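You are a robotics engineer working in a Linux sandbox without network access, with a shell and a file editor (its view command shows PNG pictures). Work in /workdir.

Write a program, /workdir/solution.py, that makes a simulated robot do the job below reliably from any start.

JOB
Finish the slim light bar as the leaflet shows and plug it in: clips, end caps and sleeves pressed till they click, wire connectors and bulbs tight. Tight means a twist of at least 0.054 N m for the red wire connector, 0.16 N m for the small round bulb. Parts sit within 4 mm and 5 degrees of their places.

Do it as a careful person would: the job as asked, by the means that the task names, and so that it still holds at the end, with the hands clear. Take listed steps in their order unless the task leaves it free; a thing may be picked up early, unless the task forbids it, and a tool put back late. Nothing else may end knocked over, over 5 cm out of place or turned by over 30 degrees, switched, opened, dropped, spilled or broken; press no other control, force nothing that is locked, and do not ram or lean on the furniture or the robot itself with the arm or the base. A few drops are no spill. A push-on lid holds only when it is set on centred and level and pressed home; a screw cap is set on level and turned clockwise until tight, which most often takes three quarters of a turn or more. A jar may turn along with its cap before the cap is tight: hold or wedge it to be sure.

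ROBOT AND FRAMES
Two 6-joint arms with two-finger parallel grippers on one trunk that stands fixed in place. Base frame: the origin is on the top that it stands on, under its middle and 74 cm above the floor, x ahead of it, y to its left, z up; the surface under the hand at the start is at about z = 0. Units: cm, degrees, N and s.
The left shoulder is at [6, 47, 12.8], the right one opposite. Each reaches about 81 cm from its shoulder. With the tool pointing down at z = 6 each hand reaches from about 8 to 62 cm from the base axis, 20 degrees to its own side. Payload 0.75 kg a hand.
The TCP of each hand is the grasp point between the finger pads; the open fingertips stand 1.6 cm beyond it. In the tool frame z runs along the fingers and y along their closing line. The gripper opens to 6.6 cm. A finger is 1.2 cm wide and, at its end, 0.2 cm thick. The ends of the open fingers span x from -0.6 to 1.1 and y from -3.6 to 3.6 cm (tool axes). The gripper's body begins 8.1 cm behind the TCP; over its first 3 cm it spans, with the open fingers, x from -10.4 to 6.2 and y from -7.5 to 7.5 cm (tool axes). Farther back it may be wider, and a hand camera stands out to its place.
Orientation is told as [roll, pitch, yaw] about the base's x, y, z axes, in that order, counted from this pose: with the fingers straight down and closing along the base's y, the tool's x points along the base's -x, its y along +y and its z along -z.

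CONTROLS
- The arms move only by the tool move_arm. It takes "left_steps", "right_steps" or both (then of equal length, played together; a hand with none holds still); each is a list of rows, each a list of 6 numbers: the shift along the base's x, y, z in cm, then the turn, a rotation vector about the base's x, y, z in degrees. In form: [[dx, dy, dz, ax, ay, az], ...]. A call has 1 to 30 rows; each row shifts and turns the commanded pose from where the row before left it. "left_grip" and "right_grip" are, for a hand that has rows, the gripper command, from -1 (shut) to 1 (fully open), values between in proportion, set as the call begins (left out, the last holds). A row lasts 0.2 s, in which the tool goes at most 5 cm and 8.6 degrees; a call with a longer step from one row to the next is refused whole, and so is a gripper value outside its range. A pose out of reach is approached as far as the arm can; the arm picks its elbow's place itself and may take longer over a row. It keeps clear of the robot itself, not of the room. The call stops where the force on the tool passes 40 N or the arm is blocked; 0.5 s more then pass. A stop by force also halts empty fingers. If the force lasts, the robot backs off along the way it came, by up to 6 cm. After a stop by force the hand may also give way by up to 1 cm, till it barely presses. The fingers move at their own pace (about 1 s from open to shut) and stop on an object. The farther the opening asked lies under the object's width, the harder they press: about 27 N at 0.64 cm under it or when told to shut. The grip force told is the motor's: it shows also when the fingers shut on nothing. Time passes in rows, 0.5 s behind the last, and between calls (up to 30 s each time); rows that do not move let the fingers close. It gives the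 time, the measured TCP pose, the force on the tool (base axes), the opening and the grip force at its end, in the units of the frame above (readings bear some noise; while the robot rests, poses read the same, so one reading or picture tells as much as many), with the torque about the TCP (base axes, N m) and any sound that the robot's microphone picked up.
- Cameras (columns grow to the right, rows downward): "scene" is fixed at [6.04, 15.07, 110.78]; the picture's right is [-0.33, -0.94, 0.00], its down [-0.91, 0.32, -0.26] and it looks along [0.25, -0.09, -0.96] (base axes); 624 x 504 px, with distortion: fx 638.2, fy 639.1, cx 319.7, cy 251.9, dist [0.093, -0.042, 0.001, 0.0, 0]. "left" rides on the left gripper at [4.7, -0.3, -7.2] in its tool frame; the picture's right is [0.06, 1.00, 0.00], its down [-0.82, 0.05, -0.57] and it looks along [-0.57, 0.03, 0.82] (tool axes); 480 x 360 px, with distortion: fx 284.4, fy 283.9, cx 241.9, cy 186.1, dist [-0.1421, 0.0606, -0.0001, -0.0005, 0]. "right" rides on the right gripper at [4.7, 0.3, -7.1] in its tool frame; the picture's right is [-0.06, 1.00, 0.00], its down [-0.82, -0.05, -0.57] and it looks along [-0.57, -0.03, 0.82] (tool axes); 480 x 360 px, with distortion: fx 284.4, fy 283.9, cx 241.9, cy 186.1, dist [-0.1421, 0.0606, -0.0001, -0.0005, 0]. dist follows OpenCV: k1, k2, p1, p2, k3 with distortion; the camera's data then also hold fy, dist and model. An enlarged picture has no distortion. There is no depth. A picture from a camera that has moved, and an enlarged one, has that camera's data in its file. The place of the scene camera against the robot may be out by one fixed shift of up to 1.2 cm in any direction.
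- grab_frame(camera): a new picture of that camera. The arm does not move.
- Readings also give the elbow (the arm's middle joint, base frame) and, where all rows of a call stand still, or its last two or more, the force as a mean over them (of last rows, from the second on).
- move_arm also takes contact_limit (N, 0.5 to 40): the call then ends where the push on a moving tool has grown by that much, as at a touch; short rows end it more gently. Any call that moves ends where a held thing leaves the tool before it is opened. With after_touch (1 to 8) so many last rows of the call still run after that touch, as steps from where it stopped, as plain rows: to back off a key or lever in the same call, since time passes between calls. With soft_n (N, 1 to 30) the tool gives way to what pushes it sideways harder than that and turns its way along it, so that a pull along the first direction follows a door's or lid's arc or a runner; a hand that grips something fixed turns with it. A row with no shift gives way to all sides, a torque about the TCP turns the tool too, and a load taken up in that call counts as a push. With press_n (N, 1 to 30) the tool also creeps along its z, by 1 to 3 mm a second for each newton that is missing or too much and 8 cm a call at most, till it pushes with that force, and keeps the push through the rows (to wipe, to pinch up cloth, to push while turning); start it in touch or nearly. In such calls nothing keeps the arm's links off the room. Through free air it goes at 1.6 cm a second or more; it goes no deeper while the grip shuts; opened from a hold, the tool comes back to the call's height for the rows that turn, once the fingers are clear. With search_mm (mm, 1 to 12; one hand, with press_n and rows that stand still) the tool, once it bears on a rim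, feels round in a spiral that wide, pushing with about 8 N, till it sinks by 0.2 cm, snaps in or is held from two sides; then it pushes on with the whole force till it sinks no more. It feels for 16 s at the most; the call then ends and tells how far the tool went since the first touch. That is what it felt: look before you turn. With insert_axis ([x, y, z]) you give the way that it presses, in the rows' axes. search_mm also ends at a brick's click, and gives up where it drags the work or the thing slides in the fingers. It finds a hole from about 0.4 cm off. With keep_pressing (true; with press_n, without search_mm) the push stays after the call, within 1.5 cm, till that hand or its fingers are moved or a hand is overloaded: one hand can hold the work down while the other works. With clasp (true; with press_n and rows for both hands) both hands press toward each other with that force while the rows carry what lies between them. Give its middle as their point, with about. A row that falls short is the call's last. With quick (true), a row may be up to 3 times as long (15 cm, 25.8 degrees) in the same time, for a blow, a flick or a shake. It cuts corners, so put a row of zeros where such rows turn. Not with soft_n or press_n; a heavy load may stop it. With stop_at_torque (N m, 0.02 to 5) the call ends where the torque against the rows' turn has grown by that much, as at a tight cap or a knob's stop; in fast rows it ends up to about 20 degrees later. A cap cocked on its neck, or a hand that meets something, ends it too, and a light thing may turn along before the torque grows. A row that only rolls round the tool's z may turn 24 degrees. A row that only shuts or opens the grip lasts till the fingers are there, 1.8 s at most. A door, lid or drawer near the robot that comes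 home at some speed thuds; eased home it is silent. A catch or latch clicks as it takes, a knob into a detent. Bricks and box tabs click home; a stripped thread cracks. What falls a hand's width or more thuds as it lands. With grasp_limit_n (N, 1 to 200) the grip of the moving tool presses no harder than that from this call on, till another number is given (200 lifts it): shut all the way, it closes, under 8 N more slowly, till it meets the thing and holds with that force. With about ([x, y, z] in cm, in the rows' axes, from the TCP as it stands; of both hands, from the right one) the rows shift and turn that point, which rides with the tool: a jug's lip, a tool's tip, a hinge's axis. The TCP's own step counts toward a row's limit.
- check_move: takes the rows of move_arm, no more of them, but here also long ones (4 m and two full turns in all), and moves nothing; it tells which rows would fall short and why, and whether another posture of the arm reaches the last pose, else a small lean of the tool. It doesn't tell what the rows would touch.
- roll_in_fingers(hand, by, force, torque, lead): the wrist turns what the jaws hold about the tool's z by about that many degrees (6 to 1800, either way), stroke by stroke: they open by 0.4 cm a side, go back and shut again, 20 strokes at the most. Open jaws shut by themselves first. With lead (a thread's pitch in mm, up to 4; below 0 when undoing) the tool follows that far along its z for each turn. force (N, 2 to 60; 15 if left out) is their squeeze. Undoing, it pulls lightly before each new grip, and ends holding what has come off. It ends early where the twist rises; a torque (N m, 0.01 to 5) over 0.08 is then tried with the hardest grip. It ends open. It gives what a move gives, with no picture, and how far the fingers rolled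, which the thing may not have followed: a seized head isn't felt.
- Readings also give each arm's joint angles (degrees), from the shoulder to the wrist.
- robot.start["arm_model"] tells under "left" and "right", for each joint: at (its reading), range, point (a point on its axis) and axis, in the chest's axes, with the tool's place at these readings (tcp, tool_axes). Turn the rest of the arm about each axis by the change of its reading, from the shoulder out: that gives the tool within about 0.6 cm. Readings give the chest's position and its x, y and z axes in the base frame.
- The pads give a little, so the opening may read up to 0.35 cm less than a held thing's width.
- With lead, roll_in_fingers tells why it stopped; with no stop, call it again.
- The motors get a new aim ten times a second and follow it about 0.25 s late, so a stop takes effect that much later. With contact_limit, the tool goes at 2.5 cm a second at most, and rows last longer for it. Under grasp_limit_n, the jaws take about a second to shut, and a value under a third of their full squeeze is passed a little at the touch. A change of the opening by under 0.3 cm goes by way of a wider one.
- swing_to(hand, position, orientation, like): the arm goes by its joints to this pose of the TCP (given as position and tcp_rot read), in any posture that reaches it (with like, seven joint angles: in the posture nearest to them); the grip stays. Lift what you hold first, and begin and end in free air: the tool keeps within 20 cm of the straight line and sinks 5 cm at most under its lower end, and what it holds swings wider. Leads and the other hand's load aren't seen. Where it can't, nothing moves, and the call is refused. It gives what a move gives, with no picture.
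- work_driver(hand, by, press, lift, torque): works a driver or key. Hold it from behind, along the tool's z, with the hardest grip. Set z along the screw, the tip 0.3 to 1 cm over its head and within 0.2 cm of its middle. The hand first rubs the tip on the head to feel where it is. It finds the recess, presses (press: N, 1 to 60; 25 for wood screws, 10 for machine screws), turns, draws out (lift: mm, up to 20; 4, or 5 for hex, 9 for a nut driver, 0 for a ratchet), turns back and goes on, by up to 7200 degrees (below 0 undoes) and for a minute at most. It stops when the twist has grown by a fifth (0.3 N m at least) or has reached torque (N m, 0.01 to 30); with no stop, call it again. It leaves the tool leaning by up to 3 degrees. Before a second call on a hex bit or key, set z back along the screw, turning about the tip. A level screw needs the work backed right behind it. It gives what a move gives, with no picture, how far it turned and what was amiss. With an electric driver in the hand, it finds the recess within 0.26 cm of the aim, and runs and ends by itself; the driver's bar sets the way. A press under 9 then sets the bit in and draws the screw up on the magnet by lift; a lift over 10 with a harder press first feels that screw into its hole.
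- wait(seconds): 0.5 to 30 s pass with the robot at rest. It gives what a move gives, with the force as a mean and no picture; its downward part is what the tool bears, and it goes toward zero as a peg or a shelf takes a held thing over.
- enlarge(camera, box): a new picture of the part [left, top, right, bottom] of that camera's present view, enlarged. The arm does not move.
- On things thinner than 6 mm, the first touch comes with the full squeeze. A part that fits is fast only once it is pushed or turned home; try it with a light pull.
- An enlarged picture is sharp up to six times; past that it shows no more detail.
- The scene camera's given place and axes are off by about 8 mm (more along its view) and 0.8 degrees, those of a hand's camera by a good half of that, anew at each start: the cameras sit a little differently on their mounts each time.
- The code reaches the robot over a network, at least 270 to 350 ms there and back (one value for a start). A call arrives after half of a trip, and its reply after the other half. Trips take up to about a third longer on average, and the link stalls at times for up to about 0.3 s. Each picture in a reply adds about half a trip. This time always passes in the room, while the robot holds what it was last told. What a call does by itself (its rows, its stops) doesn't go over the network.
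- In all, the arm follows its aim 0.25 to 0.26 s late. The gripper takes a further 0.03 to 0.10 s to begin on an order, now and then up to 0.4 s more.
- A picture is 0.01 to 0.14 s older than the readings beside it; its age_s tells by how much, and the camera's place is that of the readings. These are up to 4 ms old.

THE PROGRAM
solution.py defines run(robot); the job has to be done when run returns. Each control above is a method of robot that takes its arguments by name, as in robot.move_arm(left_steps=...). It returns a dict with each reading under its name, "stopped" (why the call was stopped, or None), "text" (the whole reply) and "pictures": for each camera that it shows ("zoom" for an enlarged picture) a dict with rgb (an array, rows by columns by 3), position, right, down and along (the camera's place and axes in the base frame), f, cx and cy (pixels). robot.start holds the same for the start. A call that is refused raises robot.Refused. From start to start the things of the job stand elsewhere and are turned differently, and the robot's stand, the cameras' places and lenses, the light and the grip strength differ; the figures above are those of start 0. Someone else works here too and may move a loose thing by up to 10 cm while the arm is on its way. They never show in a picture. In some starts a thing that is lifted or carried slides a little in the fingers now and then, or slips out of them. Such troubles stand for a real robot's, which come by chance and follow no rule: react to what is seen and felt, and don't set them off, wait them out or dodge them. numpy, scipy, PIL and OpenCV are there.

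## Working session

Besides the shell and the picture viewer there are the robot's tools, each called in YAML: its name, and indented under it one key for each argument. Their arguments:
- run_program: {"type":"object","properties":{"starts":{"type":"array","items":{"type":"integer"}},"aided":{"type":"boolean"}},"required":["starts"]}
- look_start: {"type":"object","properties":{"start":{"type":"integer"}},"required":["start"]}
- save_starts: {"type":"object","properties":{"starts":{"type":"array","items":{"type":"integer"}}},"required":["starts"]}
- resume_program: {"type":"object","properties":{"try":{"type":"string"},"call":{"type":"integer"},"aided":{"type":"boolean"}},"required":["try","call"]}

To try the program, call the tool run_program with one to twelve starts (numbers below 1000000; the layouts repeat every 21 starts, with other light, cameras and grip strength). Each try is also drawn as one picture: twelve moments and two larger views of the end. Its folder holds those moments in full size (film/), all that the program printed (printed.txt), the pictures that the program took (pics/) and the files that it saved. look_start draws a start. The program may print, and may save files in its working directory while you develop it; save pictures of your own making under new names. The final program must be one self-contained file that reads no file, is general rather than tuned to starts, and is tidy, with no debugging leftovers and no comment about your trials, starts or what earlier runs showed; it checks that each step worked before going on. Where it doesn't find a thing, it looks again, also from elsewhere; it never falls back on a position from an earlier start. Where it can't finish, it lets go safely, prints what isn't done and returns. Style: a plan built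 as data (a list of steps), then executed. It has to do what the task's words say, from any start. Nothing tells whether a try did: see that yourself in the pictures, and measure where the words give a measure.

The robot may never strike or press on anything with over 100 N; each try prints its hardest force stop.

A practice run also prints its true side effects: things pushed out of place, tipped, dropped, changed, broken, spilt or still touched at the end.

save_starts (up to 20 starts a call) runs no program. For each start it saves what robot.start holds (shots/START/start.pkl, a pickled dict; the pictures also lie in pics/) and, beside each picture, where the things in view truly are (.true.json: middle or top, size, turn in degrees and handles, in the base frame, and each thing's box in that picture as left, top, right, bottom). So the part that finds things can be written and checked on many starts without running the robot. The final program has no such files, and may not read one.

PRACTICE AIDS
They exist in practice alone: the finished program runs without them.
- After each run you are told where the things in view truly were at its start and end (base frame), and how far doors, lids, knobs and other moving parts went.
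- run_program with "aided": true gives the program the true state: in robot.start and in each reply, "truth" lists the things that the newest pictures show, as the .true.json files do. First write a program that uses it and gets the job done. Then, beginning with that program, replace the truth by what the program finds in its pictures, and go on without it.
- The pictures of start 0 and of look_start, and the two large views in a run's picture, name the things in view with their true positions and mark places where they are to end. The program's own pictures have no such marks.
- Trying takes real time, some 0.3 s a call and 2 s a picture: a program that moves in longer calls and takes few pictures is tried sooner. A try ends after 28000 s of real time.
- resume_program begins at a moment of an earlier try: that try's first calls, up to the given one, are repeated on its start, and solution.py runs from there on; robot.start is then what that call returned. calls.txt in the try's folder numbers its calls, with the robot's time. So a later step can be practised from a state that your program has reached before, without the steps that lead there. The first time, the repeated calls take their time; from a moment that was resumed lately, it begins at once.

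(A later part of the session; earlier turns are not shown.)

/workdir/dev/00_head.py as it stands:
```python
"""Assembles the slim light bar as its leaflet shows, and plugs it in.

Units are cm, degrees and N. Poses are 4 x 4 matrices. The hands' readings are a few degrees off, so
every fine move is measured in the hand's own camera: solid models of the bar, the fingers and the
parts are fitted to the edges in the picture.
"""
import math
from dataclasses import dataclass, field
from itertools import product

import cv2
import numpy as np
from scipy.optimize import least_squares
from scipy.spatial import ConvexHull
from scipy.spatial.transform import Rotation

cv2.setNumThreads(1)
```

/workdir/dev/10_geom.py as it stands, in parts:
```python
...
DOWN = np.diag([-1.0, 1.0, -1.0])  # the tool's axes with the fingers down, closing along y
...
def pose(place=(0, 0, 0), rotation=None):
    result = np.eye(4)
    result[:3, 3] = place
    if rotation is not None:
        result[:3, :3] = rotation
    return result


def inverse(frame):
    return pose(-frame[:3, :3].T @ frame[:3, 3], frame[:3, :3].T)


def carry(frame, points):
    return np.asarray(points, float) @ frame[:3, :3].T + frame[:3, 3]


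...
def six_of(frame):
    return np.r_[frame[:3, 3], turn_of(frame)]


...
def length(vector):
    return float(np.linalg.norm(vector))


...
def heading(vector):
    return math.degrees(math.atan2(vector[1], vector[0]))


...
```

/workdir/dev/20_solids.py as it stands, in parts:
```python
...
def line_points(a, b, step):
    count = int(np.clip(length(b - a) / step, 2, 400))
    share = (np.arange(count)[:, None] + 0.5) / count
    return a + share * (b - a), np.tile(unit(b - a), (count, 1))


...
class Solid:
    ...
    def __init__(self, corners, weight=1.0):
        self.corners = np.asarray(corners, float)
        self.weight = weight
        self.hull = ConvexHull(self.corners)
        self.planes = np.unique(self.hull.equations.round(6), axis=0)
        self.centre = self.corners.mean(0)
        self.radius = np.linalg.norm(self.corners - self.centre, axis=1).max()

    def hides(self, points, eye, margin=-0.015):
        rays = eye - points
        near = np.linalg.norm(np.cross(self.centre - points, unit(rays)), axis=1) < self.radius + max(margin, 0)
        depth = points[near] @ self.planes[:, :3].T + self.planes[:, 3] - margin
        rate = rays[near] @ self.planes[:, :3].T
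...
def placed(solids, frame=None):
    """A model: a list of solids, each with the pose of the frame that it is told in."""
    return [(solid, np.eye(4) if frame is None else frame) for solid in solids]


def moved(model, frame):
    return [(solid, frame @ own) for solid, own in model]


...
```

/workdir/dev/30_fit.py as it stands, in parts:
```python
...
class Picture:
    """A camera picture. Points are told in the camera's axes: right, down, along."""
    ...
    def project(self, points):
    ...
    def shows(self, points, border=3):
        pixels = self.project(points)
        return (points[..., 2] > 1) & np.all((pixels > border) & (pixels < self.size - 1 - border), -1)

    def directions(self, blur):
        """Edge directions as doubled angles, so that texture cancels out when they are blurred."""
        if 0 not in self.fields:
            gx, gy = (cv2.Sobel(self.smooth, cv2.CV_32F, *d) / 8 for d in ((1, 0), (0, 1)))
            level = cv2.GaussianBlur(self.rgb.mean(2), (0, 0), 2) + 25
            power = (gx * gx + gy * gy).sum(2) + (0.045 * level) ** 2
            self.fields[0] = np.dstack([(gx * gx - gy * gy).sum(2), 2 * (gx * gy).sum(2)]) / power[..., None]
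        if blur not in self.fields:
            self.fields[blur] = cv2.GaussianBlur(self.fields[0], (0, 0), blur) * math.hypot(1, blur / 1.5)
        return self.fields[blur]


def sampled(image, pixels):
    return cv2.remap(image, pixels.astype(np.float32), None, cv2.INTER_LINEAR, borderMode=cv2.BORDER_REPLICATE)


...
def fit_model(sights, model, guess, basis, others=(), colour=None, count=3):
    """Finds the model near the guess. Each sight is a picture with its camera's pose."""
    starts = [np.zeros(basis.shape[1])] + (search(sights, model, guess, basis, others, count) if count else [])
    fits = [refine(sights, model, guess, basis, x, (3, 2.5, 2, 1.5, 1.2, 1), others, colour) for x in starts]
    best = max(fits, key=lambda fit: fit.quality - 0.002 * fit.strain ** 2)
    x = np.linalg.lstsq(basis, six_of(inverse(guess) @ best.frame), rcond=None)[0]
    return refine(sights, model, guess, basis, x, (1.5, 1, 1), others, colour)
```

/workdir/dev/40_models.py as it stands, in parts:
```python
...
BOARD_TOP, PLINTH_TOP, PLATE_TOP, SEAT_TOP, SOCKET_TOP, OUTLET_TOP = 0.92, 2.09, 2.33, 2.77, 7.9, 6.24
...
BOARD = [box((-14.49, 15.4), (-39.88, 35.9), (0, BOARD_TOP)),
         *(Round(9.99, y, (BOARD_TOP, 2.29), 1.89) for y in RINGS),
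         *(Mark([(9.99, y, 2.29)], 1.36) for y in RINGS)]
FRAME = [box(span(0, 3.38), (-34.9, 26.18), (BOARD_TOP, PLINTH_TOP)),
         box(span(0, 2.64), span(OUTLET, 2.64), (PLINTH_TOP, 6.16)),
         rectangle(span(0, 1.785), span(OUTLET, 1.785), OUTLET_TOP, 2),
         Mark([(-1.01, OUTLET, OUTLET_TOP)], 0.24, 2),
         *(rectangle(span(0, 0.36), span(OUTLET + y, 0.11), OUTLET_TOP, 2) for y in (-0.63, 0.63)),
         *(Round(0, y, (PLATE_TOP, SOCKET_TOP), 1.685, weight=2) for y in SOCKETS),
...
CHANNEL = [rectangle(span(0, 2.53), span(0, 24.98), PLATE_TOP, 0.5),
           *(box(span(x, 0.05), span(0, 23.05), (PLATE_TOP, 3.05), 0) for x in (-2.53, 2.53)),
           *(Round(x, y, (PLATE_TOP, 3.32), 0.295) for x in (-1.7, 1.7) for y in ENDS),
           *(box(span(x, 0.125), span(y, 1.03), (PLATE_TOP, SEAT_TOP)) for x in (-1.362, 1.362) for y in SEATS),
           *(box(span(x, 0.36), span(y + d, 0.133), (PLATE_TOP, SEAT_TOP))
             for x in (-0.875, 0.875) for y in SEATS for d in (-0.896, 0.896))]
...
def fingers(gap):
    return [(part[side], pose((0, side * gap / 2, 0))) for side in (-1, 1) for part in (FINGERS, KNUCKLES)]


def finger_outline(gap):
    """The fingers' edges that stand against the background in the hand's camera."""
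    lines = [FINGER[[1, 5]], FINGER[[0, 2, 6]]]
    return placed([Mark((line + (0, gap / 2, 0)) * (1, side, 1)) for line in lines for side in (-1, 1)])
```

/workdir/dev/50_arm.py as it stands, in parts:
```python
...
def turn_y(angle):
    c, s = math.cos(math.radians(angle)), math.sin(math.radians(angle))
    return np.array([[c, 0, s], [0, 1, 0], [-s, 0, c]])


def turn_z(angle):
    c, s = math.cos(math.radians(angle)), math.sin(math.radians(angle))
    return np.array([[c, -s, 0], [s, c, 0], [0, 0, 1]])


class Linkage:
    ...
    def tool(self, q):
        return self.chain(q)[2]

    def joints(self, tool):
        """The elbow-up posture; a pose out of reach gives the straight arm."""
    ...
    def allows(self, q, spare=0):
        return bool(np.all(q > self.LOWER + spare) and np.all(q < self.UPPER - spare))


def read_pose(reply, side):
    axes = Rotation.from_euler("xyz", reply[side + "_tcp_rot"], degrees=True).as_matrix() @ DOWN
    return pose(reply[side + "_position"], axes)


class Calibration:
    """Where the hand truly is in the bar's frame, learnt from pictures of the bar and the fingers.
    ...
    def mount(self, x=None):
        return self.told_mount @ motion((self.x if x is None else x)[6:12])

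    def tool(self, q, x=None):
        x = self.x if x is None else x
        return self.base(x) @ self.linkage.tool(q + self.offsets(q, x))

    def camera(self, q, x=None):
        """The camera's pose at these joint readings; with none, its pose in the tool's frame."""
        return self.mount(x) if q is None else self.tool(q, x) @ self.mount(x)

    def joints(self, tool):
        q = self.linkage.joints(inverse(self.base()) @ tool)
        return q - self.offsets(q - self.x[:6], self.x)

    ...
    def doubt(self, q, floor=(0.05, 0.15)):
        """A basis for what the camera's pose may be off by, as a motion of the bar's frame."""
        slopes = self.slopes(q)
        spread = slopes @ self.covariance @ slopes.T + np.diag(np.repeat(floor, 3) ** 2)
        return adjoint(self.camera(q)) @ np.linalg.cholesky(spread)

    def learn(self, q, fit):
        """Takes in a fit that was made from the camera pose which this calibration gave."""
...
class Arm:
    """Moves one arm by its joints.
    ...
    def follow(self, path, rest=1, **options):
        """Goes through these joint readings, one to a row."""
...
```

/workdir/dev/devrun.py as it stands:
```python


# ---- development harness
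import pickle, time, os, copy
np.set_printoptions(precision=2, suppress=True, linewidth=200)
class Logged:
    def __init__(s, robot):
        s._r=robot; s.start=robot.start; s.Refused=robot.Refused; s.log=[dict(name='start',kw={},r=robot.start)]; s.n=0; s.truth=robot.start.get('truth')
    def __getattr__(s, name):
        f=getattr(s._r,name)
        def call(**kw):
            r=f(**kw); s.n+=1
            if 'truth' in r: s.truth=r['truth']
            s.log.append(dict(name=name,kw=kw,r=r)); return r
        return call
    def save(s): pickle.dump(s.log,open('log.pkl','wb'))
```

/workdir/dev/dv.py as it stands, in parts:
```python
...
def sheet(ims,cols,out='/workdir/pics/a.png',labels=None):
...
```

View /workdir/pics/a.png

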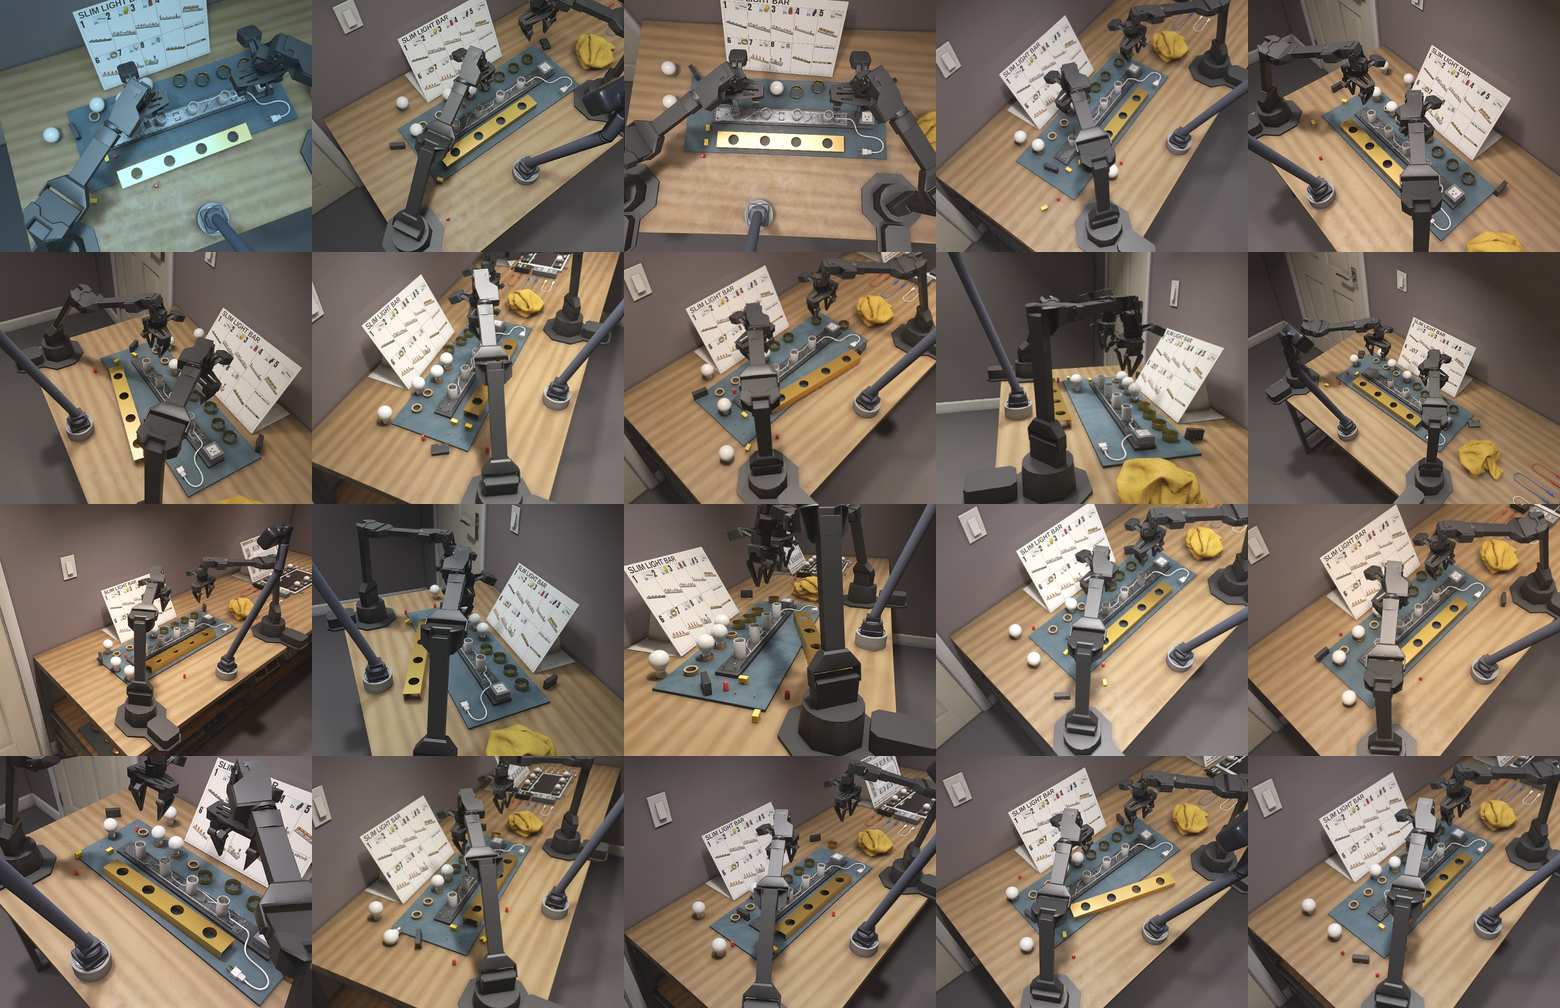

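```bash
cd /workdir/dev; cat > e6.py <<'E'
def aimed(x,y,z,yaw,lean=0,sg=1): return pose((x,sg*y,z),turn_z(sg*yaw)@turn_y(-lean)@DOWN)
VIEWS=[(24,32,30,-30),(36,40,28,0),(42,20,26,45),(44,30,26,-65),(32,22,30,-105),(32,26,28,-170),(24,30,28,100)]
def run(robot):
    robot=Logged(robot); truth={}
    for t in robot.start['truth']: truth[(t['name'],tuple(t['centre']))]=t
    arms={s:Arm(robot,s) for s in('left','right')}
    board=[t for t in robot.start['truth'] if 'board' in t['name']][0]
    bar=np.array([board['centre'][0]-0.5,board['centre'][1]+2,0])
    def go(a,T):
        q1=a.linkage.joints(T); n=int(max(np.abs(q1-a.q).max()/7,length(T[:3,3]-a.linkage.tool(a.q)[:3,3])/3,1))+2
        a.follow([a.q+(q1-a.q)*(0.5-0.5*math.cos(math.pi*(k+1)/n)) for k in range(n)],rest=1)
        if a.reply['stopped']: print('stopped',a.reply['stopped'])
    def snap(a,tag):
        r=robot.grab_frame(camera=a.side); robot.log[-1].update(tag=tag,side=a.side,gap=a.gap)
        for t in r['truth']: truth[(t['name'],tuple(t['centre']))]=t
    go(arms['right'],aimed(20,45,24,0,0,-1))
    for side,a in arms.items():
        sg=a.sign
        for v in VIEWS: go(a,aimed(*v,0,sg)); snap(a,'survey')
        for dx,y,z,yaw in [(-3,22,17,-60),(1,9,16,-20),(0,12,16,70),(3,24,17,-130)]:
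            T=aimed(bar[0]+dx,max(y+sg*bar[1],4),z,yaw,0,sg); go(a,T); snap(a,'bar')
        todo=[t for t in truth.values() if 'board' not in t['name'] and (t['centre'][1]>-2)==(sg==1)]
        rng=np.random.default_rng(1)
        for t in sorted(todo,key=lambda t:t['centre'][1]*sg):
            c=np.array(t['centre']); sw=heading(c-a.linkage.shoulder)
            for lean in (0,15,30):
                R=turn_z(sw)@turn_y(-lean)@turn_z(rng.uniform(-90,90))@DOWN
                T=pose(c-R[:,2]*max(9,(13.5-c[2])/-R[2,2]),R)
                if a.linkage.allows(a.linkage.joints(T),2) and T[0,3]<58: go(a,T); snap(a,t); break
            else: print('skip',t['name'],c)
        go(a,aimed(20,45,24,0,0,sg))
    robot.log[0]['all']=list(truth.values()); robot.save()
E
./mk.sh 00_head.py 10_geom.py 20_solids.py 30_fit.py 40_models.py 50_arm.py devrun.py e6.py
python3 - <<'E'
exec(open('/workdir/dev/dv.py').read())
# leaflet corners in start 2's scene picture
s=pickle.load(open('/workdir/shots/0/start.pkl','rb')); print([t for t in s['truth'] if 'board' in t['name']] if 'truth' in s else s.keys())
E
```

```text
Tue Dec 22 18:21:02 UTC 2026
dict_keys(['stopped', 'text', 't', 'left_position', 'left_tcp_rot', 'left_force', 'left_ft_torque', 'left_finger_gap', 'left_grasp_force', 'left_joint angles', 'left_elbow', 'right_position', 'right_tcp_rot', 'right_force', 'right_ft_torque', 'right_finger_gap', 'right_grasp_force', 'right_joint angles', 'right_elbow', 'chest position', 'chest axes', 'pictures', 'arm_model'])
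```

run_program:
  starts: [0,6,9,16]
  aided: true

```text
start 0: the program ran to its end; ended at 246 s after 93 calls; force stops 0; side effects: none; picture: runs/009_start0/film.png
truly, at the start (base frame, cm): brass cover middle [22.2, 0.8, 2.2], turned 91.0 degrees; yellow cord clip middle [18.5, 34.2, 1.0], turned 158.0 degrees; red wire connector middle [15.9, 13.4, 1.2], turned -175.0 degrees; black end cap middle [42.7, 33.4, 2.7], turned 101.0 degrees; yellow cord clip middle [30.3, 26.0, 1.9], turned -90.0 degrees; red wire connector middle [29.8, 23.0, 2.1], turned 94.0 degrees; brass sleeve middle [48.2, -7.4, 2.0], turned -109.0 degrees; small round bulb middle [43.3, 40.5, 4.0], turned -109.0 degrees; brass sleeve middle [45.8, -15.2, 2.0], turned -90.0 degrees; small round bulb middle [48.0, 23.2, 4.9], turned -160.0 degrees; brass sleeve middle [45.8, -23.5, 2.0], turned -90.0 degrees; small round bulb middle [46.7, 14.3, 4.9], turned 106.0 degrees; brass sleeve middle [45.8, -31.8, 2.0], turned -90.0 degrees; small round bulb middle [49.2, 5.2, 4.9], turned -11.0 degrees; light bar plug middle [23.6, -32.9, 1.7], turned 180.0 degrees; light bar kit board middle [36.3, -3.5, 1.2], turned -90.0 degrees
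truly, at the end (base frame, cm): brass cover middle [22.2, 0.8, 2.2], turned 91.0 degrees; yellow cord clip middle [18.5, 34.2, 1.0], turned 158.0 degrees; red wire connector middle [15.9, 13.4, 1.2], turned -175.0 degrees; black end cap middle [42.7, 33.4, 2.7], turned 101.0 degrees; yellow cord clip middle [30.3, 26.0, 1.9], turned -90.0 degrees; red wire connector middle [29.8, 23.0, 2.1], turned 94.0 degrees; black end cap middle [50.4, -37.6, 2.7], turned 65.0 degrees; brass sleeve middle [48.2, -7.4, 2.0], turned -109.0 degrees; small round bulb middle [43.3, 40.5, 4.0], turned -109.0 degrees; brass sleeve middle [45.8, -15.2, 2.0], turned -90.0 degrees; small round bulb middle [48.0, 23.2, 4.9], turned -160.0 degrees; brass sleeve middle [45.8, -23.5, 2.0], turned -90.0 degrees; small round bulb middle [46.7, 14.3, 4.9], turned 106.0 degrees; brass sleeve middle [45.8, -31.8, 2.0], turned -90.0 degrees; small round bulb middle [49.2, 5.2, 4.9], turned -11.0 degrees; light bar plug middle [23.6, -32.9, 1.7], turned 180.0 degrees

start 6: the program crashed; ended at 0 s after 0 calls; force stops 0; side effects: none; picture: runs/009_start6/film.png
truly, at the start (base frame, cm): brass cover middle [25.8, -1.5, 2.7], turned -90.0 degrees; yellow cord clip middle [24.8, 26.0, 1.9], turned -90.0 degrees; red wire connector middle [15.5, 31.2, 1.2], turned 38.0 degrees; black end cap middle [30.0, 37.5, 0.8], turned -62.0 degrees; yellow cord clip middle [30.3, 26.0, 1.9], turned -90.0 degrees; red wire connector middle [37.4, 35.8, 1.2], turned 163.0 degrees; brass sleeve middle [50.0, -9.4, 2.0], turned 176.0 degrees; small round bulb middle [53.1, 34.3, 4.0], turned 142.0 degrees; brass sleeve middle [47.6, -17.3, 2.0], turned -79.0 degrees; small round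 bulb middle [49.2, 17.7, 4.9], turned 52.0 degrees; brass sleeve middle [46.9, -24.5, 2.0], turned 11.0 degrees; small round bulb middle [45.8, 9.0, 4.9], turned -90.0 degrees; small round bulb middle [45.8, 0.7, 4.9], turned -90.0 degrees; light bar plug middle [23.6, -32.9, 1.7], turned 180.0 degrees; slim light bar middle [35.8, -5.9, 4.4], turned -90.0 degrees; light bar cord middle [29.2, -34.4, 1.6]
truly, at the end (base frame, cm): brass cover middle [25.8, -1.5, 2.7], turned -90.0 degrees; yellow cord clip middle [24.8, 26.0, 1.9], turned -90.0 degrees; red wire connector middle [15.5, 31.2, 1.2], turned 38.0 degrees; black end cap middle [30.0, 37.5, 0.8], turned -62.0 degrees; yellow cord clip middle [30.3, 26.0, 1.9], turned -90.0 degrees; red wire connector middle [37.4, 35.8, 1.2], turned 163.0 degrees; brass sleeve middle [50.0, -9.4, 2.0], turned 176.0 degrees; small round bulb middle [53.1, 34.3, 4.0], turned 142.0 degrees; brass sleeve middle [47.6, -17.3, 2.0], turned -79.0 degrees; small round bulb middle [49.2, 17.7, 4.9], turned 52.0 degrees; brass sleeve middle [46.9, -24.5, 2.0], turned 11.0 degrees; small round bulb middle [45.8, 9.0, 4.9], turned -90.0 degrees; small round bulb middle [45.8, 0.7, 4.9], turned -90.0 degrees; light bar plug middle [23.6, -32.9, 1.7], turned 180.0 degrees; slim light bar middle [35.8, -5.9, 4.4], turned -90.0 degrees; light bar cord middle [29.2, -34.4, 1.6]
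Traceback (most recent call last):
  File "solution.py", line 745, in run
    board=[t for t in robot.start['truth'] if 'board' in t['name']][0]
          ~~~~~~~~~~~~~~~~~~~~~~~~~~~~~~~~~~~~~~~~~~~~~~~~~~~~~~~~~^^^
IndexError: list index out of range

start 9: the program crashed; ended at 0 s after 0 calls; force stops 0; side effects: none; picture: runs/009_start9/film.png
truly, at the start (base frame, cm): brass cover middle [25.8, -1.5, 2.7], turned -90.0 degrees; yellow cord clip middle [13.6, 32.9, 1.0], turned 14.0 degrees; red wire connector middle [19.5, 28.9, 1.2], turned -91.0 degrees; black end cap middle [44.5, 37.6, 0.8], turned -55.0 degrees; yellow cord clip middle [30.3, 26.0, 1.9], turned -90.0 degrees; red wire connector middle [27.6, 30.9, 2.1], turned 127.0 degrees; black end cap middle [45.9, -44.8, 1.2], turned 45.0 degrees; brass sleeve middle [45.8, -6.9, 2.0], turned -90.0 degrees; small round bulb middle [49.9, 24.7, 4.9], turned 163.0 degrees; brass sleeve middle [43.9, -14.1, 2.0], turned -166.0 degrees; small round bulb middle [35.3, 33.1, 4.9], turned -7.0 degrees; brass sleeve middle [46.4, -24.4, 2.0], turned 115.0 degrees; small round bulb middle [47.2, 13.7, 4.9], turned 60.0 degrees; brass sleeve middle [45.8, -31.8, 2.0], turned -90.0 degrees; small round bulb middle [45.8, 0.7, 4.9], turned -90.0 degrees; light bar plug middle [23.6, -32.9, 1.7], turned 180.0 degrees
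truly, at the end (base frame, cm): brass cover middle [25.8, -1.5, 2.7], turned -90.0 degrees; yellow cord clip middle [13.6, 32.9, 1.0], turned 14.0 degrees; red wire connector middle [19.5, 28.9, 1.2], turned -91.0 degrees; black end cap middle [44.5, 37.6, 0.8], turned -55.0 degrees; yellow cord clip middle [30.3, 26.0, 1.9], turned -90.0 degrees; red wire connector middle [27.6, 30.9, 2.1], turned 127.0 degrees; black end cap middle [45.9, -44.8, 1.2], turned 45.0 degrees; brass sleeve middle [45.8, -6.9, 2.0], turned -90.0 degrees; small round bulb middle [49.9, 24.7, 4.9], turned 163.0 degrees; brass sleeve middle [43.9, -14.1, 2.0], turned -166.0 degrees; small round bulb middle [35.3, 33.1, 4.9], turned -7.0 degrees; brass sleeve middle [46.4, -24.4, 2.0], turned 115.0 degrees; small round bulb middle [47.2, 13.7, 4.9], turned 60.0 degrees; brass sleeve middle [45.8, -31.8, 2.0], turned -90.0 degrees; small round bulb middle [45.8, 0.7, 4.9], turned -90.0 degrees; light bar plug middle [23.6, -32.9, 1.7], turned 180.0 degrees
Traceback (most recent call last):
  File "solution.py", line 745, in run
    board=[t for t in robot.start['truth'] if 'board' in t['name']][0]
          ~~~~~~~~~~~~~~~~~~~~~~~~~~~~~~~~~~~~~~~~~~~~~~~~~~~~~~~~~^^^
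IndexError: list index out of range

start 16: the program crashed; ended at 0 s after 0 calls; force stops 0; side effects: none; picture: runs/009_start16/film.png
truly, at the start (base frame, cm): brass cover middle [25.8, -1.5, 2.7], turned -90.0 degrees; yellow cord clip middle [18.7, 25.8, 0.7], turned 71.0 degrees; red wire connector middle [16.5, 7.9, 1.2], turned 60.0 degrees; black end cap middle [38.5, 35.9, 2.4], turned 27.0 degrees; yellow cord clip middle [30.3, 26.0, 1.9], turned -90.0 degrees; red wire connector middle [23.6, 38.9, 1.2], turned -110.0 degrees; black end cap middle [51.2, -48.1, 1.8], turned -86.0 degrees; brass sleeve middle [45.8, -6.9, 2.0], turned -90.0 degrees; small round bulb middle [47.5, 37.9, 2.4], turned -4.0 degrees; brass sleeve middle [45.8, -15.2, 2.0], turned -90.0 degrees; small round bulb middle [59.0, 31.7, 4.0], turned 135.0 degrees; brass sleeve middle [45.8, -23.5, 2.0], turned -90.0 degrees; small round bulb middle [45.8, 9.0, 4.9], turned -90.0 degrees; brass sleeve middle [40.5, -42.7, 1.7], turned -27.0 degrees; small round bulb middle [45.8, 0.7, 4.9], turned -90.0 degrees; light bar plug middle [23.6, -32.9, 1.7], turned 180.0 degrees
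truly, at the end (base frame, cm): brass cover middle [25.8, -1.5, 2.7], turned -90.0 degrees; yellow cord clip middle [18.7, 25.8, 0.7], turned 71.0 degrees; red wire connector middle [16.5, 7.9, 1.2], turned 60.0 degrees; black end cap middle [38.5, 35.9, 2.4], turned 27.0 degrees; yellow cord clip middle [30.3, 26.0, 1.9], turned -90.0 degrees; red wire connector middle [23.6, 38.9, 1.2], turned -110.0 degrees; black end cap middle [51.2, -48.1, 1.8], turned -86.0 degrees; brass sleeve middle [45.8, -6.9, 2.0], turned -90.0 degrees; small round bulb middle [47.5, 37.9, 2.4], turned -4.0 degrees; brass sleeve middle [45.8, -15.2, 2.0], turned -90.0 degrees; small round bulb middle [59.0, 31.7, 4.0], turned 135.0 degrees; brass sleeve middle [45.8, -23.5, 2.0], turned -90.0 degrees; small round bulb middle [45.8, 9.0, 4.9], turned -90.0 degrees; brass sleeve middle [40.5, -42.7, 1.7], turned -27.0 degrees; small round bulb middle [45.8, 0.7, 4.9], turned -90.0 degrees; light bar plug middle [23.6, -32.9, 1.7], turned 180.0 degrees
Traceback (most recent call last):
  File "solution.py", line 745, in run
    board=[t for t in robot.start['truth'] if 'board' in t['name']][0]
          ~~~~~~~~~~~~~~~~~~~~~~~~~~~~~~~~~~~~~~~~~~~~~~~~~~~~~~~~~^^^
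IndexError: list index out of range
```

```bash
cd /workdir/dev; python3 - <<'E'
exec(open('dv.py').read())
L=pickle.load(open('../runs/009_start0/log.pkl','rb'))
P=[e for e in L if 'tag' in e]
sheet([list(e['r']['pictures'].values())[0]['rgb'][::1,::1] for e in P if e['tag'] in('survey','bar')][:16],4)
E
```

```text
(no output)
```

View /workdir/pics/a.png

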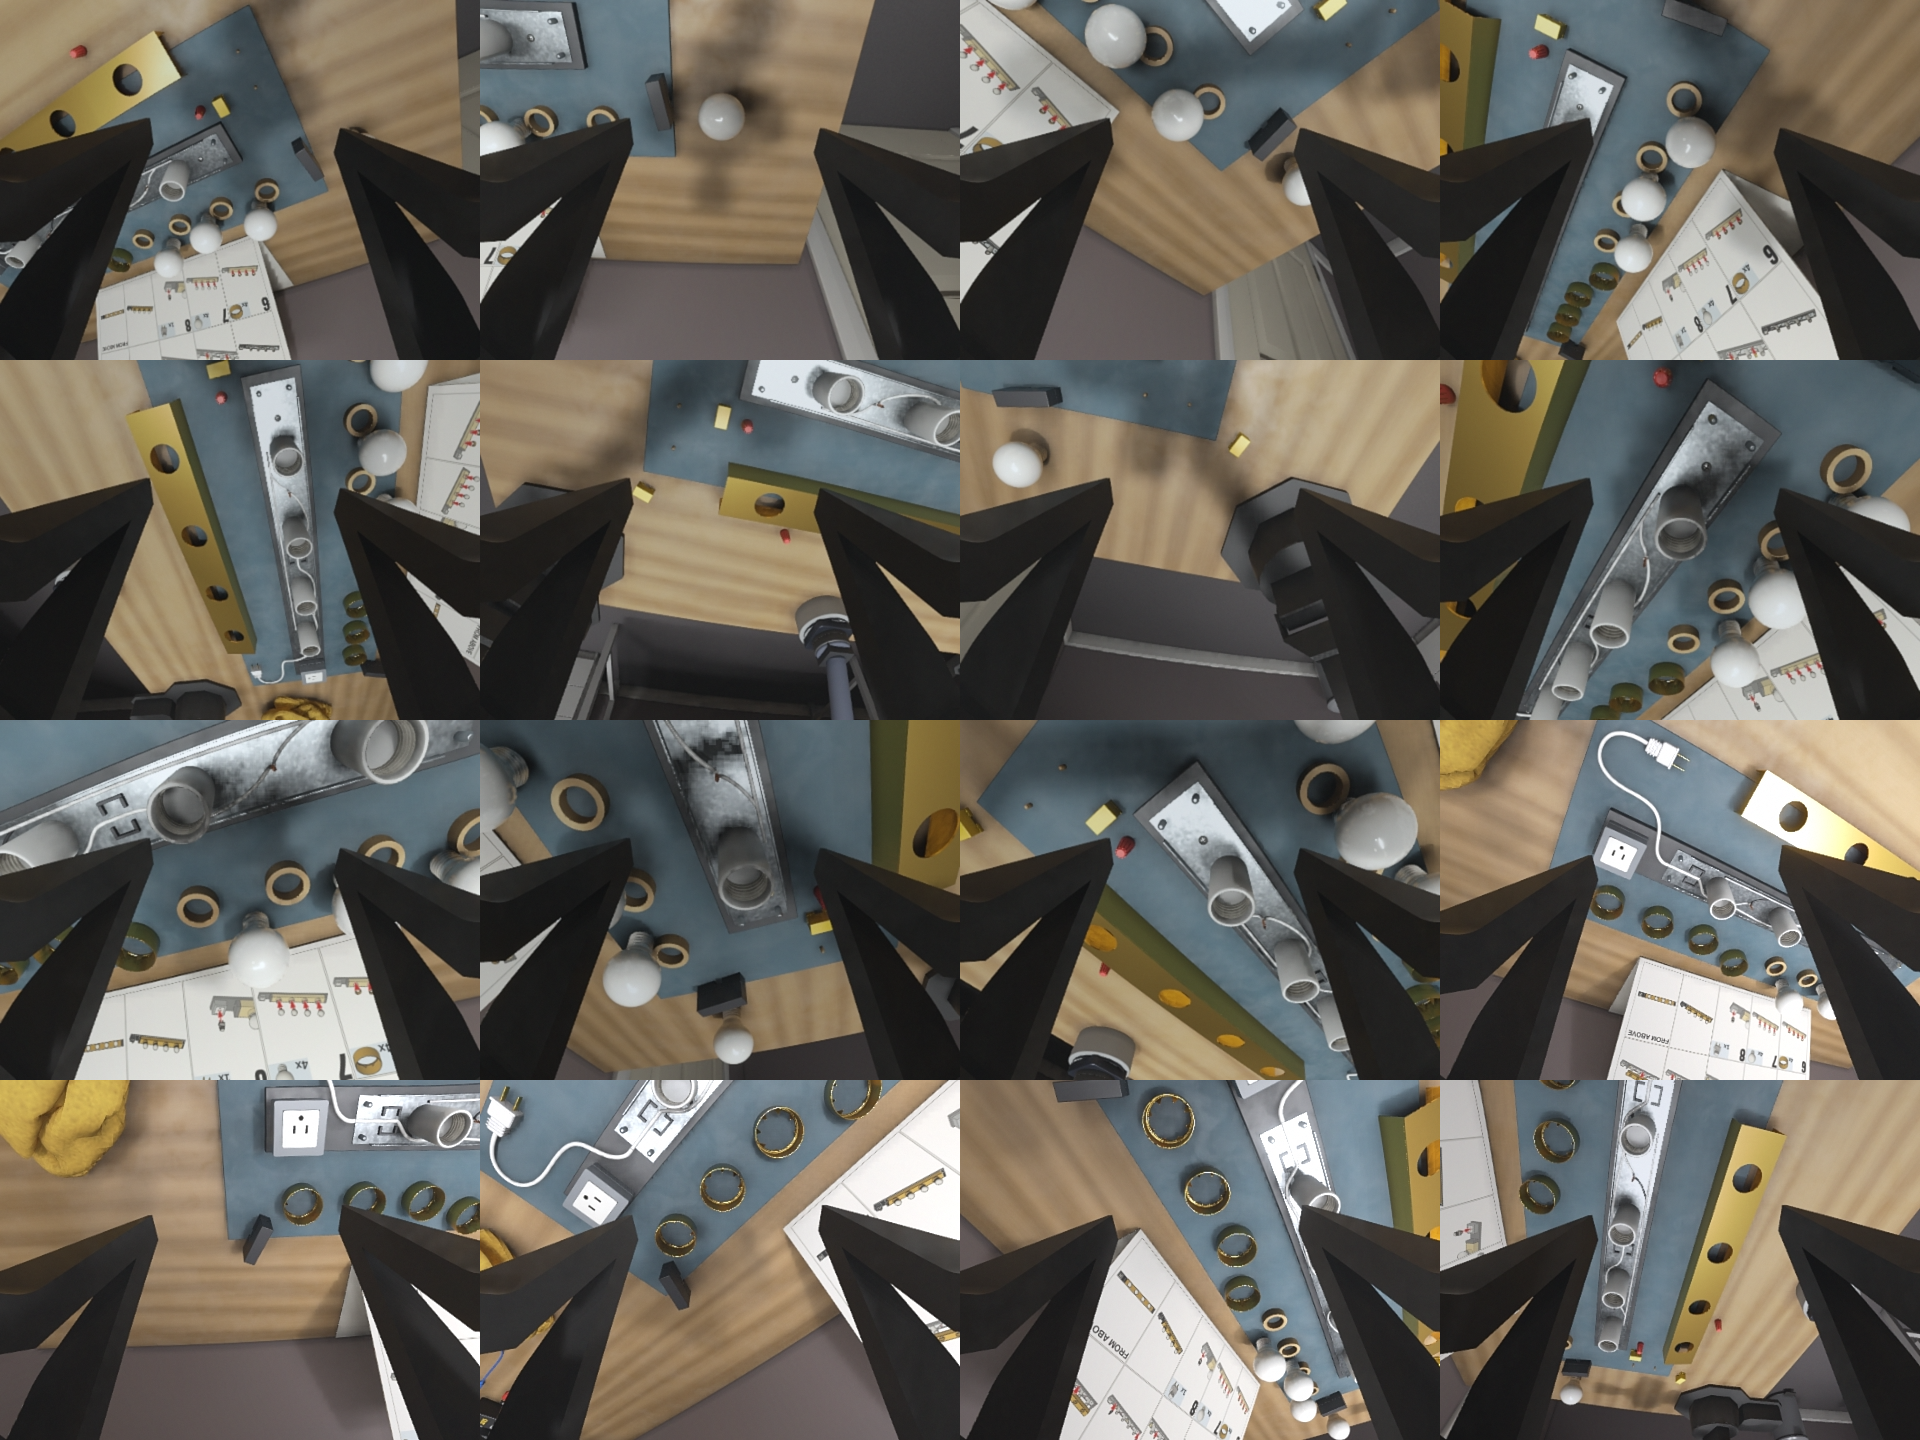

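```bash
cd /workdir/dev; cat > 55_bar.py <<'E'


# ---------------------------------------------------------------- finding the bar

def from_above(picture, camera, image, xs, ys, height):
    """The image as it lies on a level plane, a row for each x, and where the picture shows that plane."""
    grid = np.dstack([*np.meshgrid(xs, ys, indexing="ij"), np.full((len(xs), len(ys)), height)])
    points = carry(inverse(camera), grid)
    pixels = picture.project(points)
    return sampled(image, pixels), picture.shows(points) & (sampled(picture.clear(), pixels) > 0.5)


def rough_bar(picture):
    """The bar's frame in the robot's base, from the outline of its blue board."""
    xs, ys = np.arange(0.0, 75), np.arange(-65.0, 65)
    blue = (picture.smooth[..., 2] - picture.smooth[..., 0]) / (picture.smooth.sum(2) + 30)
    blue, seen = from_above(picture, picture.told, blue, xs, ys, BOARD_TOP)
    low, high = np.percentile(blue[seen], (15, 92))
    blue = np.clip((blue - (0.35 * low + 0.65 * high)) / (0.35 * (high - low)), -1, 1) * seen
    best = []
    for yaw in range(-12, 13, 2):
        grid = np.dstack(np.meshgrid(np.arange(-30.0, 31), np.arange(-50.0, 51), indexing="ij")) @ turn_z(yaw)[:2, :2]
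        inside = np.all((grid > BOARD[0].corners.min(0)[:2]) & (grid < BOARD[0].corners.max(0)[:2]), -1)
        kernel = np.where(inside, 0.5, 0) + np.where(inside, 0.5, -1) * (np.abs(cv2.blur(1.0 * inside, (9, 9)) - inside) > 0)
        score = cv2.filter2D(np.where(blue > 0, blue, 0.3 * blue), -1, kernel, borderType=cv2.BORDER_CONSTANT)
        score += cv2.filter2D(np.minimum(blue, 0), -1, 0.3 * kernel, borderType=cv2.BORDER_CONSTANT)
        i, j = np.unravel_index(score.argmax(), score.shape)
        best.append((score[i, j], xs[i], ys[j], yaw))
    _, x, y, yaw = max(best)
    return pose((x, y, 0), turn_z(yaw))
E
python3 - <<'E'
s=open('/workdir/dev/30_fit.py').read()
s=s.replace('''    def directions(self, blur):''','''    def covered(self, model, in_camera, margin=0):
        """The pixels that the solids of a model cover."""
        mask = np.zeros(self.size[::-1], np.uint8)
        for solid, frame in model:
            points = carry(in_camera @ frame, solid.skin)
            points = points[(points[:, 2] > 0.5) & (np.linalg.norm(points[:, :2], axis=1) < 1.41 * points[:, 2])]
            if len(points):
                cv2.fillConvexPoly(mask, cv2.convexHull(self.project(points).round().astype(np.int32)), 1)
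        return cv2.dilate(mask, np.ones((2 * margin + 1,) * 2)) > 0

    def clear(self):
        return 1 - self.covered(self.screens, np.eye(4), 5).astype(np.float32)

    def directions(self, blur):''')
open('/workdir/dev/30_fit.py','w').write(s)
s=open('/workdir/dev/20_solids.py').read()
s=s.replace('''        self.radius = np.linalg.norm(self.corners - self.centre, axis=1).max()

    def hides''','''        self.radius = np.linalg.norm(self.corners - self.centre, axis=1).max()
        sides = {tuple(sorted(pair)) for face in self.hull.simplices for pair in zip(face, np.roll(face, 1))}
        self.skin = np.vstack([self.corners] + [line_points(*self.corners[list(pair)], 0.6)[0] for pair in sides
                                                if len(self.corners) <= 12])

    def hides''')
s=s.replace('''        self.centre = self.corners.mean(0)

    def hides(self, points, eye, margin=0):''','''        self.centre, self.skin = self.corners.mean(0), np.zeros((0, 3))

    def hides(self, points, eye, margin=0):''')
open('/workdir/dev/20_solids.py','w').write(s)
E
cat > t6.py <<'E'
exec(open('dv.py').read())
import json
for s in range(20):
    st=pickle.load(open(f'../shots/{s}/start.pkl','rb')); out=[]
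    T=[t for c in('scene','left','right') for t in json.load(open(f'../shots/{s}/pics/000_{c}.true.json')) if 'plug' in t['name']]
    true=np.array(T[0]['centre'][:2])+(12.2,31.4) if T else None
    for side in('left','right'):
        p=Picture(st['pictures'][side]); m=inverse(read_pose(st,side))@p.told; p.screens=moved(fingers(6.6),inverse(m))
        t=time.time(); B=rough_bar(p); out.append((B[:2,3]-(0 if true is None else true),round(heading(B[:,0]))))
    print(s,true,out,round(time.time()-t,2))
E
python3 t6.py
```

```text
Traceback (most recent call last):
  File "/workdir/dev/t6.py", line 5, in <module>
    T=[t for c in('scene','left','right') for t in json.load(open(f'../shots/{s}/pics/000_{c}.true.json')) if 'plug' in t['name']]
                                                                                                                        ~^^^^^^^^
TypeError: string indices must be integers, not 'str'
```

```bash
cd /workdir/dev; sed -i "s/000_{c}.true.json')) if/000_{c}.true.json'))['things'] if/" t6.py; python3 t6.py
```

```text
0 [35.8 -1.5] [(array([-4.8, -0.5]), -12), (array([ 0.2, -1.5]), 0)] 0.04
1 [30.8 -6.5] [(array([-2.8, -1.5]), -12), (array([-1.8,  1.5]), 6)] 0.04
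2 [35.8 -6.5] [(array([0.2, 2.5]), -10), (array([ 1.2, -3.5]), 6)] 0.04
3 [35.8  8.5] [(array([ 1.2, -1.5]), 0), (array([1.2, 1.5]), -2)] 0.04
4 [35.8 -1.5] [(array([ 1.2, -0.5]), 0), (array([-0.8, -0.5]), 0)] 0.04
5 [35.8 -1.5] [(array([-1.8, 20.5]), 8), (array([ 1.2, -0.5]), -4)] 0.04
6 [35.8 -1.5] [(array([ 9.2, -0.5]), 0), (array([-4.8, -4.5]), 12)] 0.05
7 [35.8  8.5] [(array([-4.8,  1.5]), -12), (array([-4.8, -0.5]), 8)] 0.04
8 [35.8 -1.5] [(array([-3.8,  3.5]), -10), (array([-3.8, -0.5]), 10)] 0.04
9 [35.8 -1.5] [(array([0.2, 0.5]), -12), (array([0.2, 0.5]), 0)] 0.04
10 [35.8  3.5] [(array([-3.8,  0.5]), -10), (array([-0.8,  1.5]), -4)] 0.04
11 [35.8  8.5] [(array([-4.8,  2.5]), -12), (array([ 1.2, -0.5]), 6)] 0.04
12 [35.8  8.5] [(array([-1.8, -6.5]), 12), (array([-2.8,  0.5]), 4)] 0.04
13 [35.8 -1.5] [(array([ 0.2, -2.5]), 6), (array([-0.8,  1.5]), 0)] 0.05
14 [35.8  3.5] [(array([-4.8, -3.5]), -12), (array([2.2, 0.5]), -6)] 0.04
15 [35.8  3.5] [(array([ 1.2, -1.5]), -8), (array([-1.8,  0.5]), 0)] 0.04
16 [35.8 -1.5] [(array([18.2,  1.5]), 4), (array([ 0.2, -1.5]), 6)] 0.04
17 [35.8 -6.5] [(array([-0.8,  4.5]), -8), (array([-0.8, -0.5]), -2)] 0.04
18 [35.8 -1.5] [(array([0.2, 2.5]), -10), (array([-1.8, -1.5]), 4)] 0.04
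19 [35.8 -1.5] [(array([ 8.2, -0.5]), -2), (array([-3.8,  1.5]), 12)] 0.04
```

```bash
cd /workdir/dev; python3 - <<'E'
s=open('55_bar.py').read()
s=s[:s.index('def rough_bar')]+'''def rough_bar(pictures):
    """The bar's frame in the robot's base: where its board covers the most blue."""
    xs, ys = np.arange(0.0, 75), np.arange(-65.0, 65)
    total, count = 0, 0
    for picture in pictures:
        blue = (picture.smooth[..., 2] - picture.smooth[..., 0]) / (picture.smooth.sum(2) + 30)
        blue, seen = from_above(picture, picture.told, blue, xs, ys, BOARD_TOP)
        total, count = total + blue * seen, count + seen
    blue = total / np.maximum(count, 1)
    low, high = np.percentile(blue[count > 0], (25, 92))
    blue = np.clip((blue - low) / (high - low) - 0.4, -0.4, 0.6) * (count > 0)
    grid = np.dstack(np.meshgrid(np.arange(-30.0, 31), np.arange(-50.0, 51), indexing="ij"))
    best = []
    for yaw in range(-10, 11):
        own = grid @ turn_z(yaw)[:2, :2]
        inside = np.all((own > BOARD[0].corners.min(0)[:2]) & (own < BOARD[0].corners.max(0)[:2]), -1)
        score = cv2.filter2D(blue, -1, inside / inside.sum(), borderType=cv2.BORDER_CONSTANT)
        i, j = np.unravel_index(score.argmax(), score.shape)
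        best.append((score[i, j] - 0.0005 * yaw ** 2, xs[i], ys[j], yaw))
    _, x, y, yaw = max(best)
    return pose((x, y, 0), turn_z(yaw))
'''
open('55_bar.py','w').write(s)
E
cat > t6.py <<'E'
exec(open('dv.py').read())
class Fake:
    def __init__(s,st): s.start=st
def load(run):
    L=pickle.load(open(f'../runs/{run}/log.pkl','rb')); st=L[0]['r']; arms={s:Arm(Fake(st),s) for s in('left','right')}; P=[]
    for e in L:
        if 'tag' in e:
            a=arms[e['side']]; p=Picture(list(e['r']['pictures'].values())[0]); p.q=a.linkage.joints(p.told@inverse(a.told_mount)); p.arm=a; p.tag=e['tag']; p.gap=e['gap']
            p.screens=moved(fingers(p.gap),inverse(a.told_mount)); P.append(p)
    return L,arms,P
if __name__=='__main__':
    L,arms,P=load('009_start0')
    B=rough_bar([p for p in P if p.tag=='survey']); print(B[:2,3],heading(B[:,0]))
    M=placed(BOARD+FRAME+CHANNEL)
    for a in arms.values():
        c=a.calibration=Calibration(a.linkage,a.told_mount,inverse(B)); mine=[p for p in P if p.arm is a]
        t=time.time()
        for p in mine: p.screens=[]
        f=fit_model([(p,c.camera(None)) for p in mine[:7]],finger_outline(6.6),np.eye(4),c.doubt(None)); c.learn(None,f); print('fingers',round(f.quality,2),c.x[6:12],time.time()-t)
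        for p in mine:
            t=time.time(); p.screens=moved(fingers(p.gap),inverse(c.mount()))
            f=fit_model([(p,c.camera(p.q))],M,np.eye(4),c.doubt(p.q)); d=six_of(inverse(c.tool(p.q))@inverse(f.frame)@c.tool(p.q))
            print(a.side[0],p.tag if isinstance(p.tag,str) else p.tag['name'][-6:],'q %.2f sup %.0f strain %.1f'%(f.quality,f.support,f.strain),d,'%.2fs'%(time.time()-t))
            if f.quality>0.5 and f.support>40: c.learn(p.q,f)
        print(c.x); print(np.sqrt(np.diag(c.covariance)))
E
python3 t6.py
```

```text
[36. -2.] 0.0
fingers 0.95 [-0.04  0.35 -0.26 -0.47 -0.12  0.31] 0.680781364440918
l survey q 0.77 sup 368 strain 0.7 [-0.44 -0.13  0.25 -0.63 -0.3   0.38] 0.30s
l survey q 0.81 sup 184 strain 0.8 [-0.03 -0.18 -0.05  0.07  0.13 -0.01] 0.26s
l survey q 0.74 sup 152 strain 1.1 [-0.13 -0.01  0.06  0.09  0.02 -0.08] 0.15s
l survey q 0.72 sup 309 strain 1.0 [ 0.03 -0.02  0.04  0.08  0.13  0.04] 0.19s
l survey q 0.66 sup 606 strain 0.9 [-0.05 -0.02  0.02  0.03  0.11 -0.08] 0.21s
l survey q 0.71 sup 225 strain 0.8 [ 0.02  0.01  0.01  0.   -0.02 -0.12] 0.15s
l survey q 0.78 sup 29 strain 0.8 [ 0.03  0.    0.02  0.03  0.12 -0.  ] 0.13s
l bar q 0.80 sup 746 strain 1.1 [ 0.04 -0.03 -0.02 -0.11 -0.05 -0.11] 0.25s
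l bar q 0.81 sup 671 strain 1.5 [ 0.02 -0.03  0.07 -0.12 -0.07 -0.07] 0.22s
l bar q 0.72 sup 401 strain 1.2 [ 0.01 -0.07 -0.   -0.01 -0.06  0.05] 0.19s
l bar q 0.74 sup 534 strain 0.8 [ 0.01  0.    0.03  0.03 -0.04 -0.07] 0.21s
l  cover q 0.67 sup 345 strain 0.6 [ 0.01 -0.02  0.   -0.    0.01 -0.05] 0.21s
l d bulb q 0.69 sup 591 strain 1.0 [-0.02 -0.03  0.04  0.06  0.01  0.01] 0.23s
l nector q 0.70 sup 374 strain 0.7 [ 0.   -0.   -0.01 -0.08 -0.07  0.01] 0.21s
l d bulb q 0.76 sup 297 strain 0.7 [ 0.03 -0.03  0.    0.02 -0.02  0.01] 0.20s
l nector q 0.80 sup 661 strain 0.6 [ 0.03 -0.01 -0.01  0.02 -0.04 -0.01] 0.24s
l d bulb q 0.63 sup 92 strain 0.4 [-0.01 -0.    0.02 -0.01  0.01  0.01] 0.22s
l d clip q 0.79 sup 626 strain 0.4 [ 0.   -0.01 -0.02  0.02 -0.03  0.  ] 0.29s
l nd cap q 0.82 sup 116 strain 0.6 [-0.01 -0.02  0.    0.05 -0.01 -0.01] 0.25s
l d clip q 0.91 sup 29 strain 0.7 [-0.01  0.03 -0.01 -0.08 -0.02 -0.01] 0.19s
l d bulb q 0.86 sup 39 strain 1.0 [ 0.03 -0.04  0.    0.09  0.07  0.04] 0.15s
[-0.06  0.34  0.    0.79 -0.07  0.13 -0.04  0.33 -0.28 -0.47 -0.32  0.26  0.18 -0.52 -0.01 -0.12 -0.29 -0.2   0.08  0.08]
[0.5  0.15 0.24 0.03 0.09 0.1  0.02 0.02 0.02 0.04 0.07 0.07 0.41 0.06 0.09 0.1  0.1  0.5  0.26 0.17]
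fingers 0.96 [-0.19  0.14 -0.34  0.01 -0.22 -0.12] 0.6995384693145752
r survey q 0.69 sup 533 strain 1.4 [ 0.07 -0.08 -0.05 -2.39 -0.84 -1.69] 0.36s
r survey q 0.61 sup 338 strain 1.6 [ 0.33 -0.25  0.04  0.24 -0.07  0.08] 0.28s
r survey q 0.61 sup 297 strain 1.1 [ 0.03 -0.07  0.03 -0.05  0.12  0.06] 0.18s
r survey q 0.68 sup 440 strain 1.7 [ 0.    0.05  0.02 -0.31  0.13 -0.04] 0.19s
r survey q 0.75 sup 576 strain 1.3 [ 0.09  0.01 -0.05 -0.02 -0.04  0.03] 0.19s
r survey q 0.71 sup 336 strain 0.6 [-0.    0.02  0.01  0.06 -0.01  0.05] 0.18s
r survey q 0.78 sup 195 strain 0.7 [ 0.02  0.02 -0.02 -0.04  0.06 -0.04] 0.15s
r bar q 0.77 sup 905 strain 1.1 [ 0.04  0.05 -0.04  0.04 -0.04  0.02] 0.27s
r bar q 0.81 sup 660 strain 0.8 [ 0.02 -0.01 -0.02 -0.02 -0.05  0.07] 0.26s
r bar q 0.63 sup 417 strain 1.0 [-0.05 -0.02 -0.   -0.    0.   -0.  ] 0.24s
r bar q 0.70 sup 559 strain 0.5 [ 0.01  0.    0.   -0.04 -0.05  0.04] 0.22s
r ht bar q 0.81 sup 829 strain 1.1 [ 0.04  0.02 -0.04 -0.03 -0.06 -0.02] 0.25s
r sleeve q 0.76 sup 77 strain 1.2 [-0.04  0.03  0.03 -0.07 -0.04 -0.08] 0.26s
r sleeve q 0.76 sup 825 strain 0.5 [-0.01  0.01  0.    0.06  0.04 -0.  ] 0.25s
r sleeve q 0.87 sup 44 strain 0.5 [ 0.02  0.    0.01 -0.02  0.04  0.04] 0.18s
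r sleeve q 0.92 sup 36 strain 0.4 [-0.01  0.02  0.   -0.04 -0.03 -0.01] 0.22s
r r plug q 0.58 sup 326 strain 0.5 [-0.   -0.   -0.02  0.02 -0.05 -0.03] 0.21s
r r cord q 0.41 sup 174 strain 1.3 [-0.04  0.03  0.04 -0.06 -0.1  -0.01] 0.18s
r nd cap q 0.80 sup 23 strain 0.6 [ 0.03  0.    0.01 -0.01  0.06 -0.  ] 0.15s
r -shirt q 0.00 sup 0 strain 0.0 [0. 0. 0. 0. 0. 0.] 0.05s
[-0.14 -0.09 -0.28  1.68 -0.99 -1.75 -0.2   0.14 -0.33 -0.03 -0.02 -0.08 -0.07 -0.54  0.14  0.2   0.33 -0.45 -0.03 -0.35]
[0.5  0.16 0.27 0.04 0.1  0.1  0.02 0.02 0.02 0.03 0.06 0.07 0.41 0.06 0.1  0.11 0.12 0.5  0.27 0.19]
```

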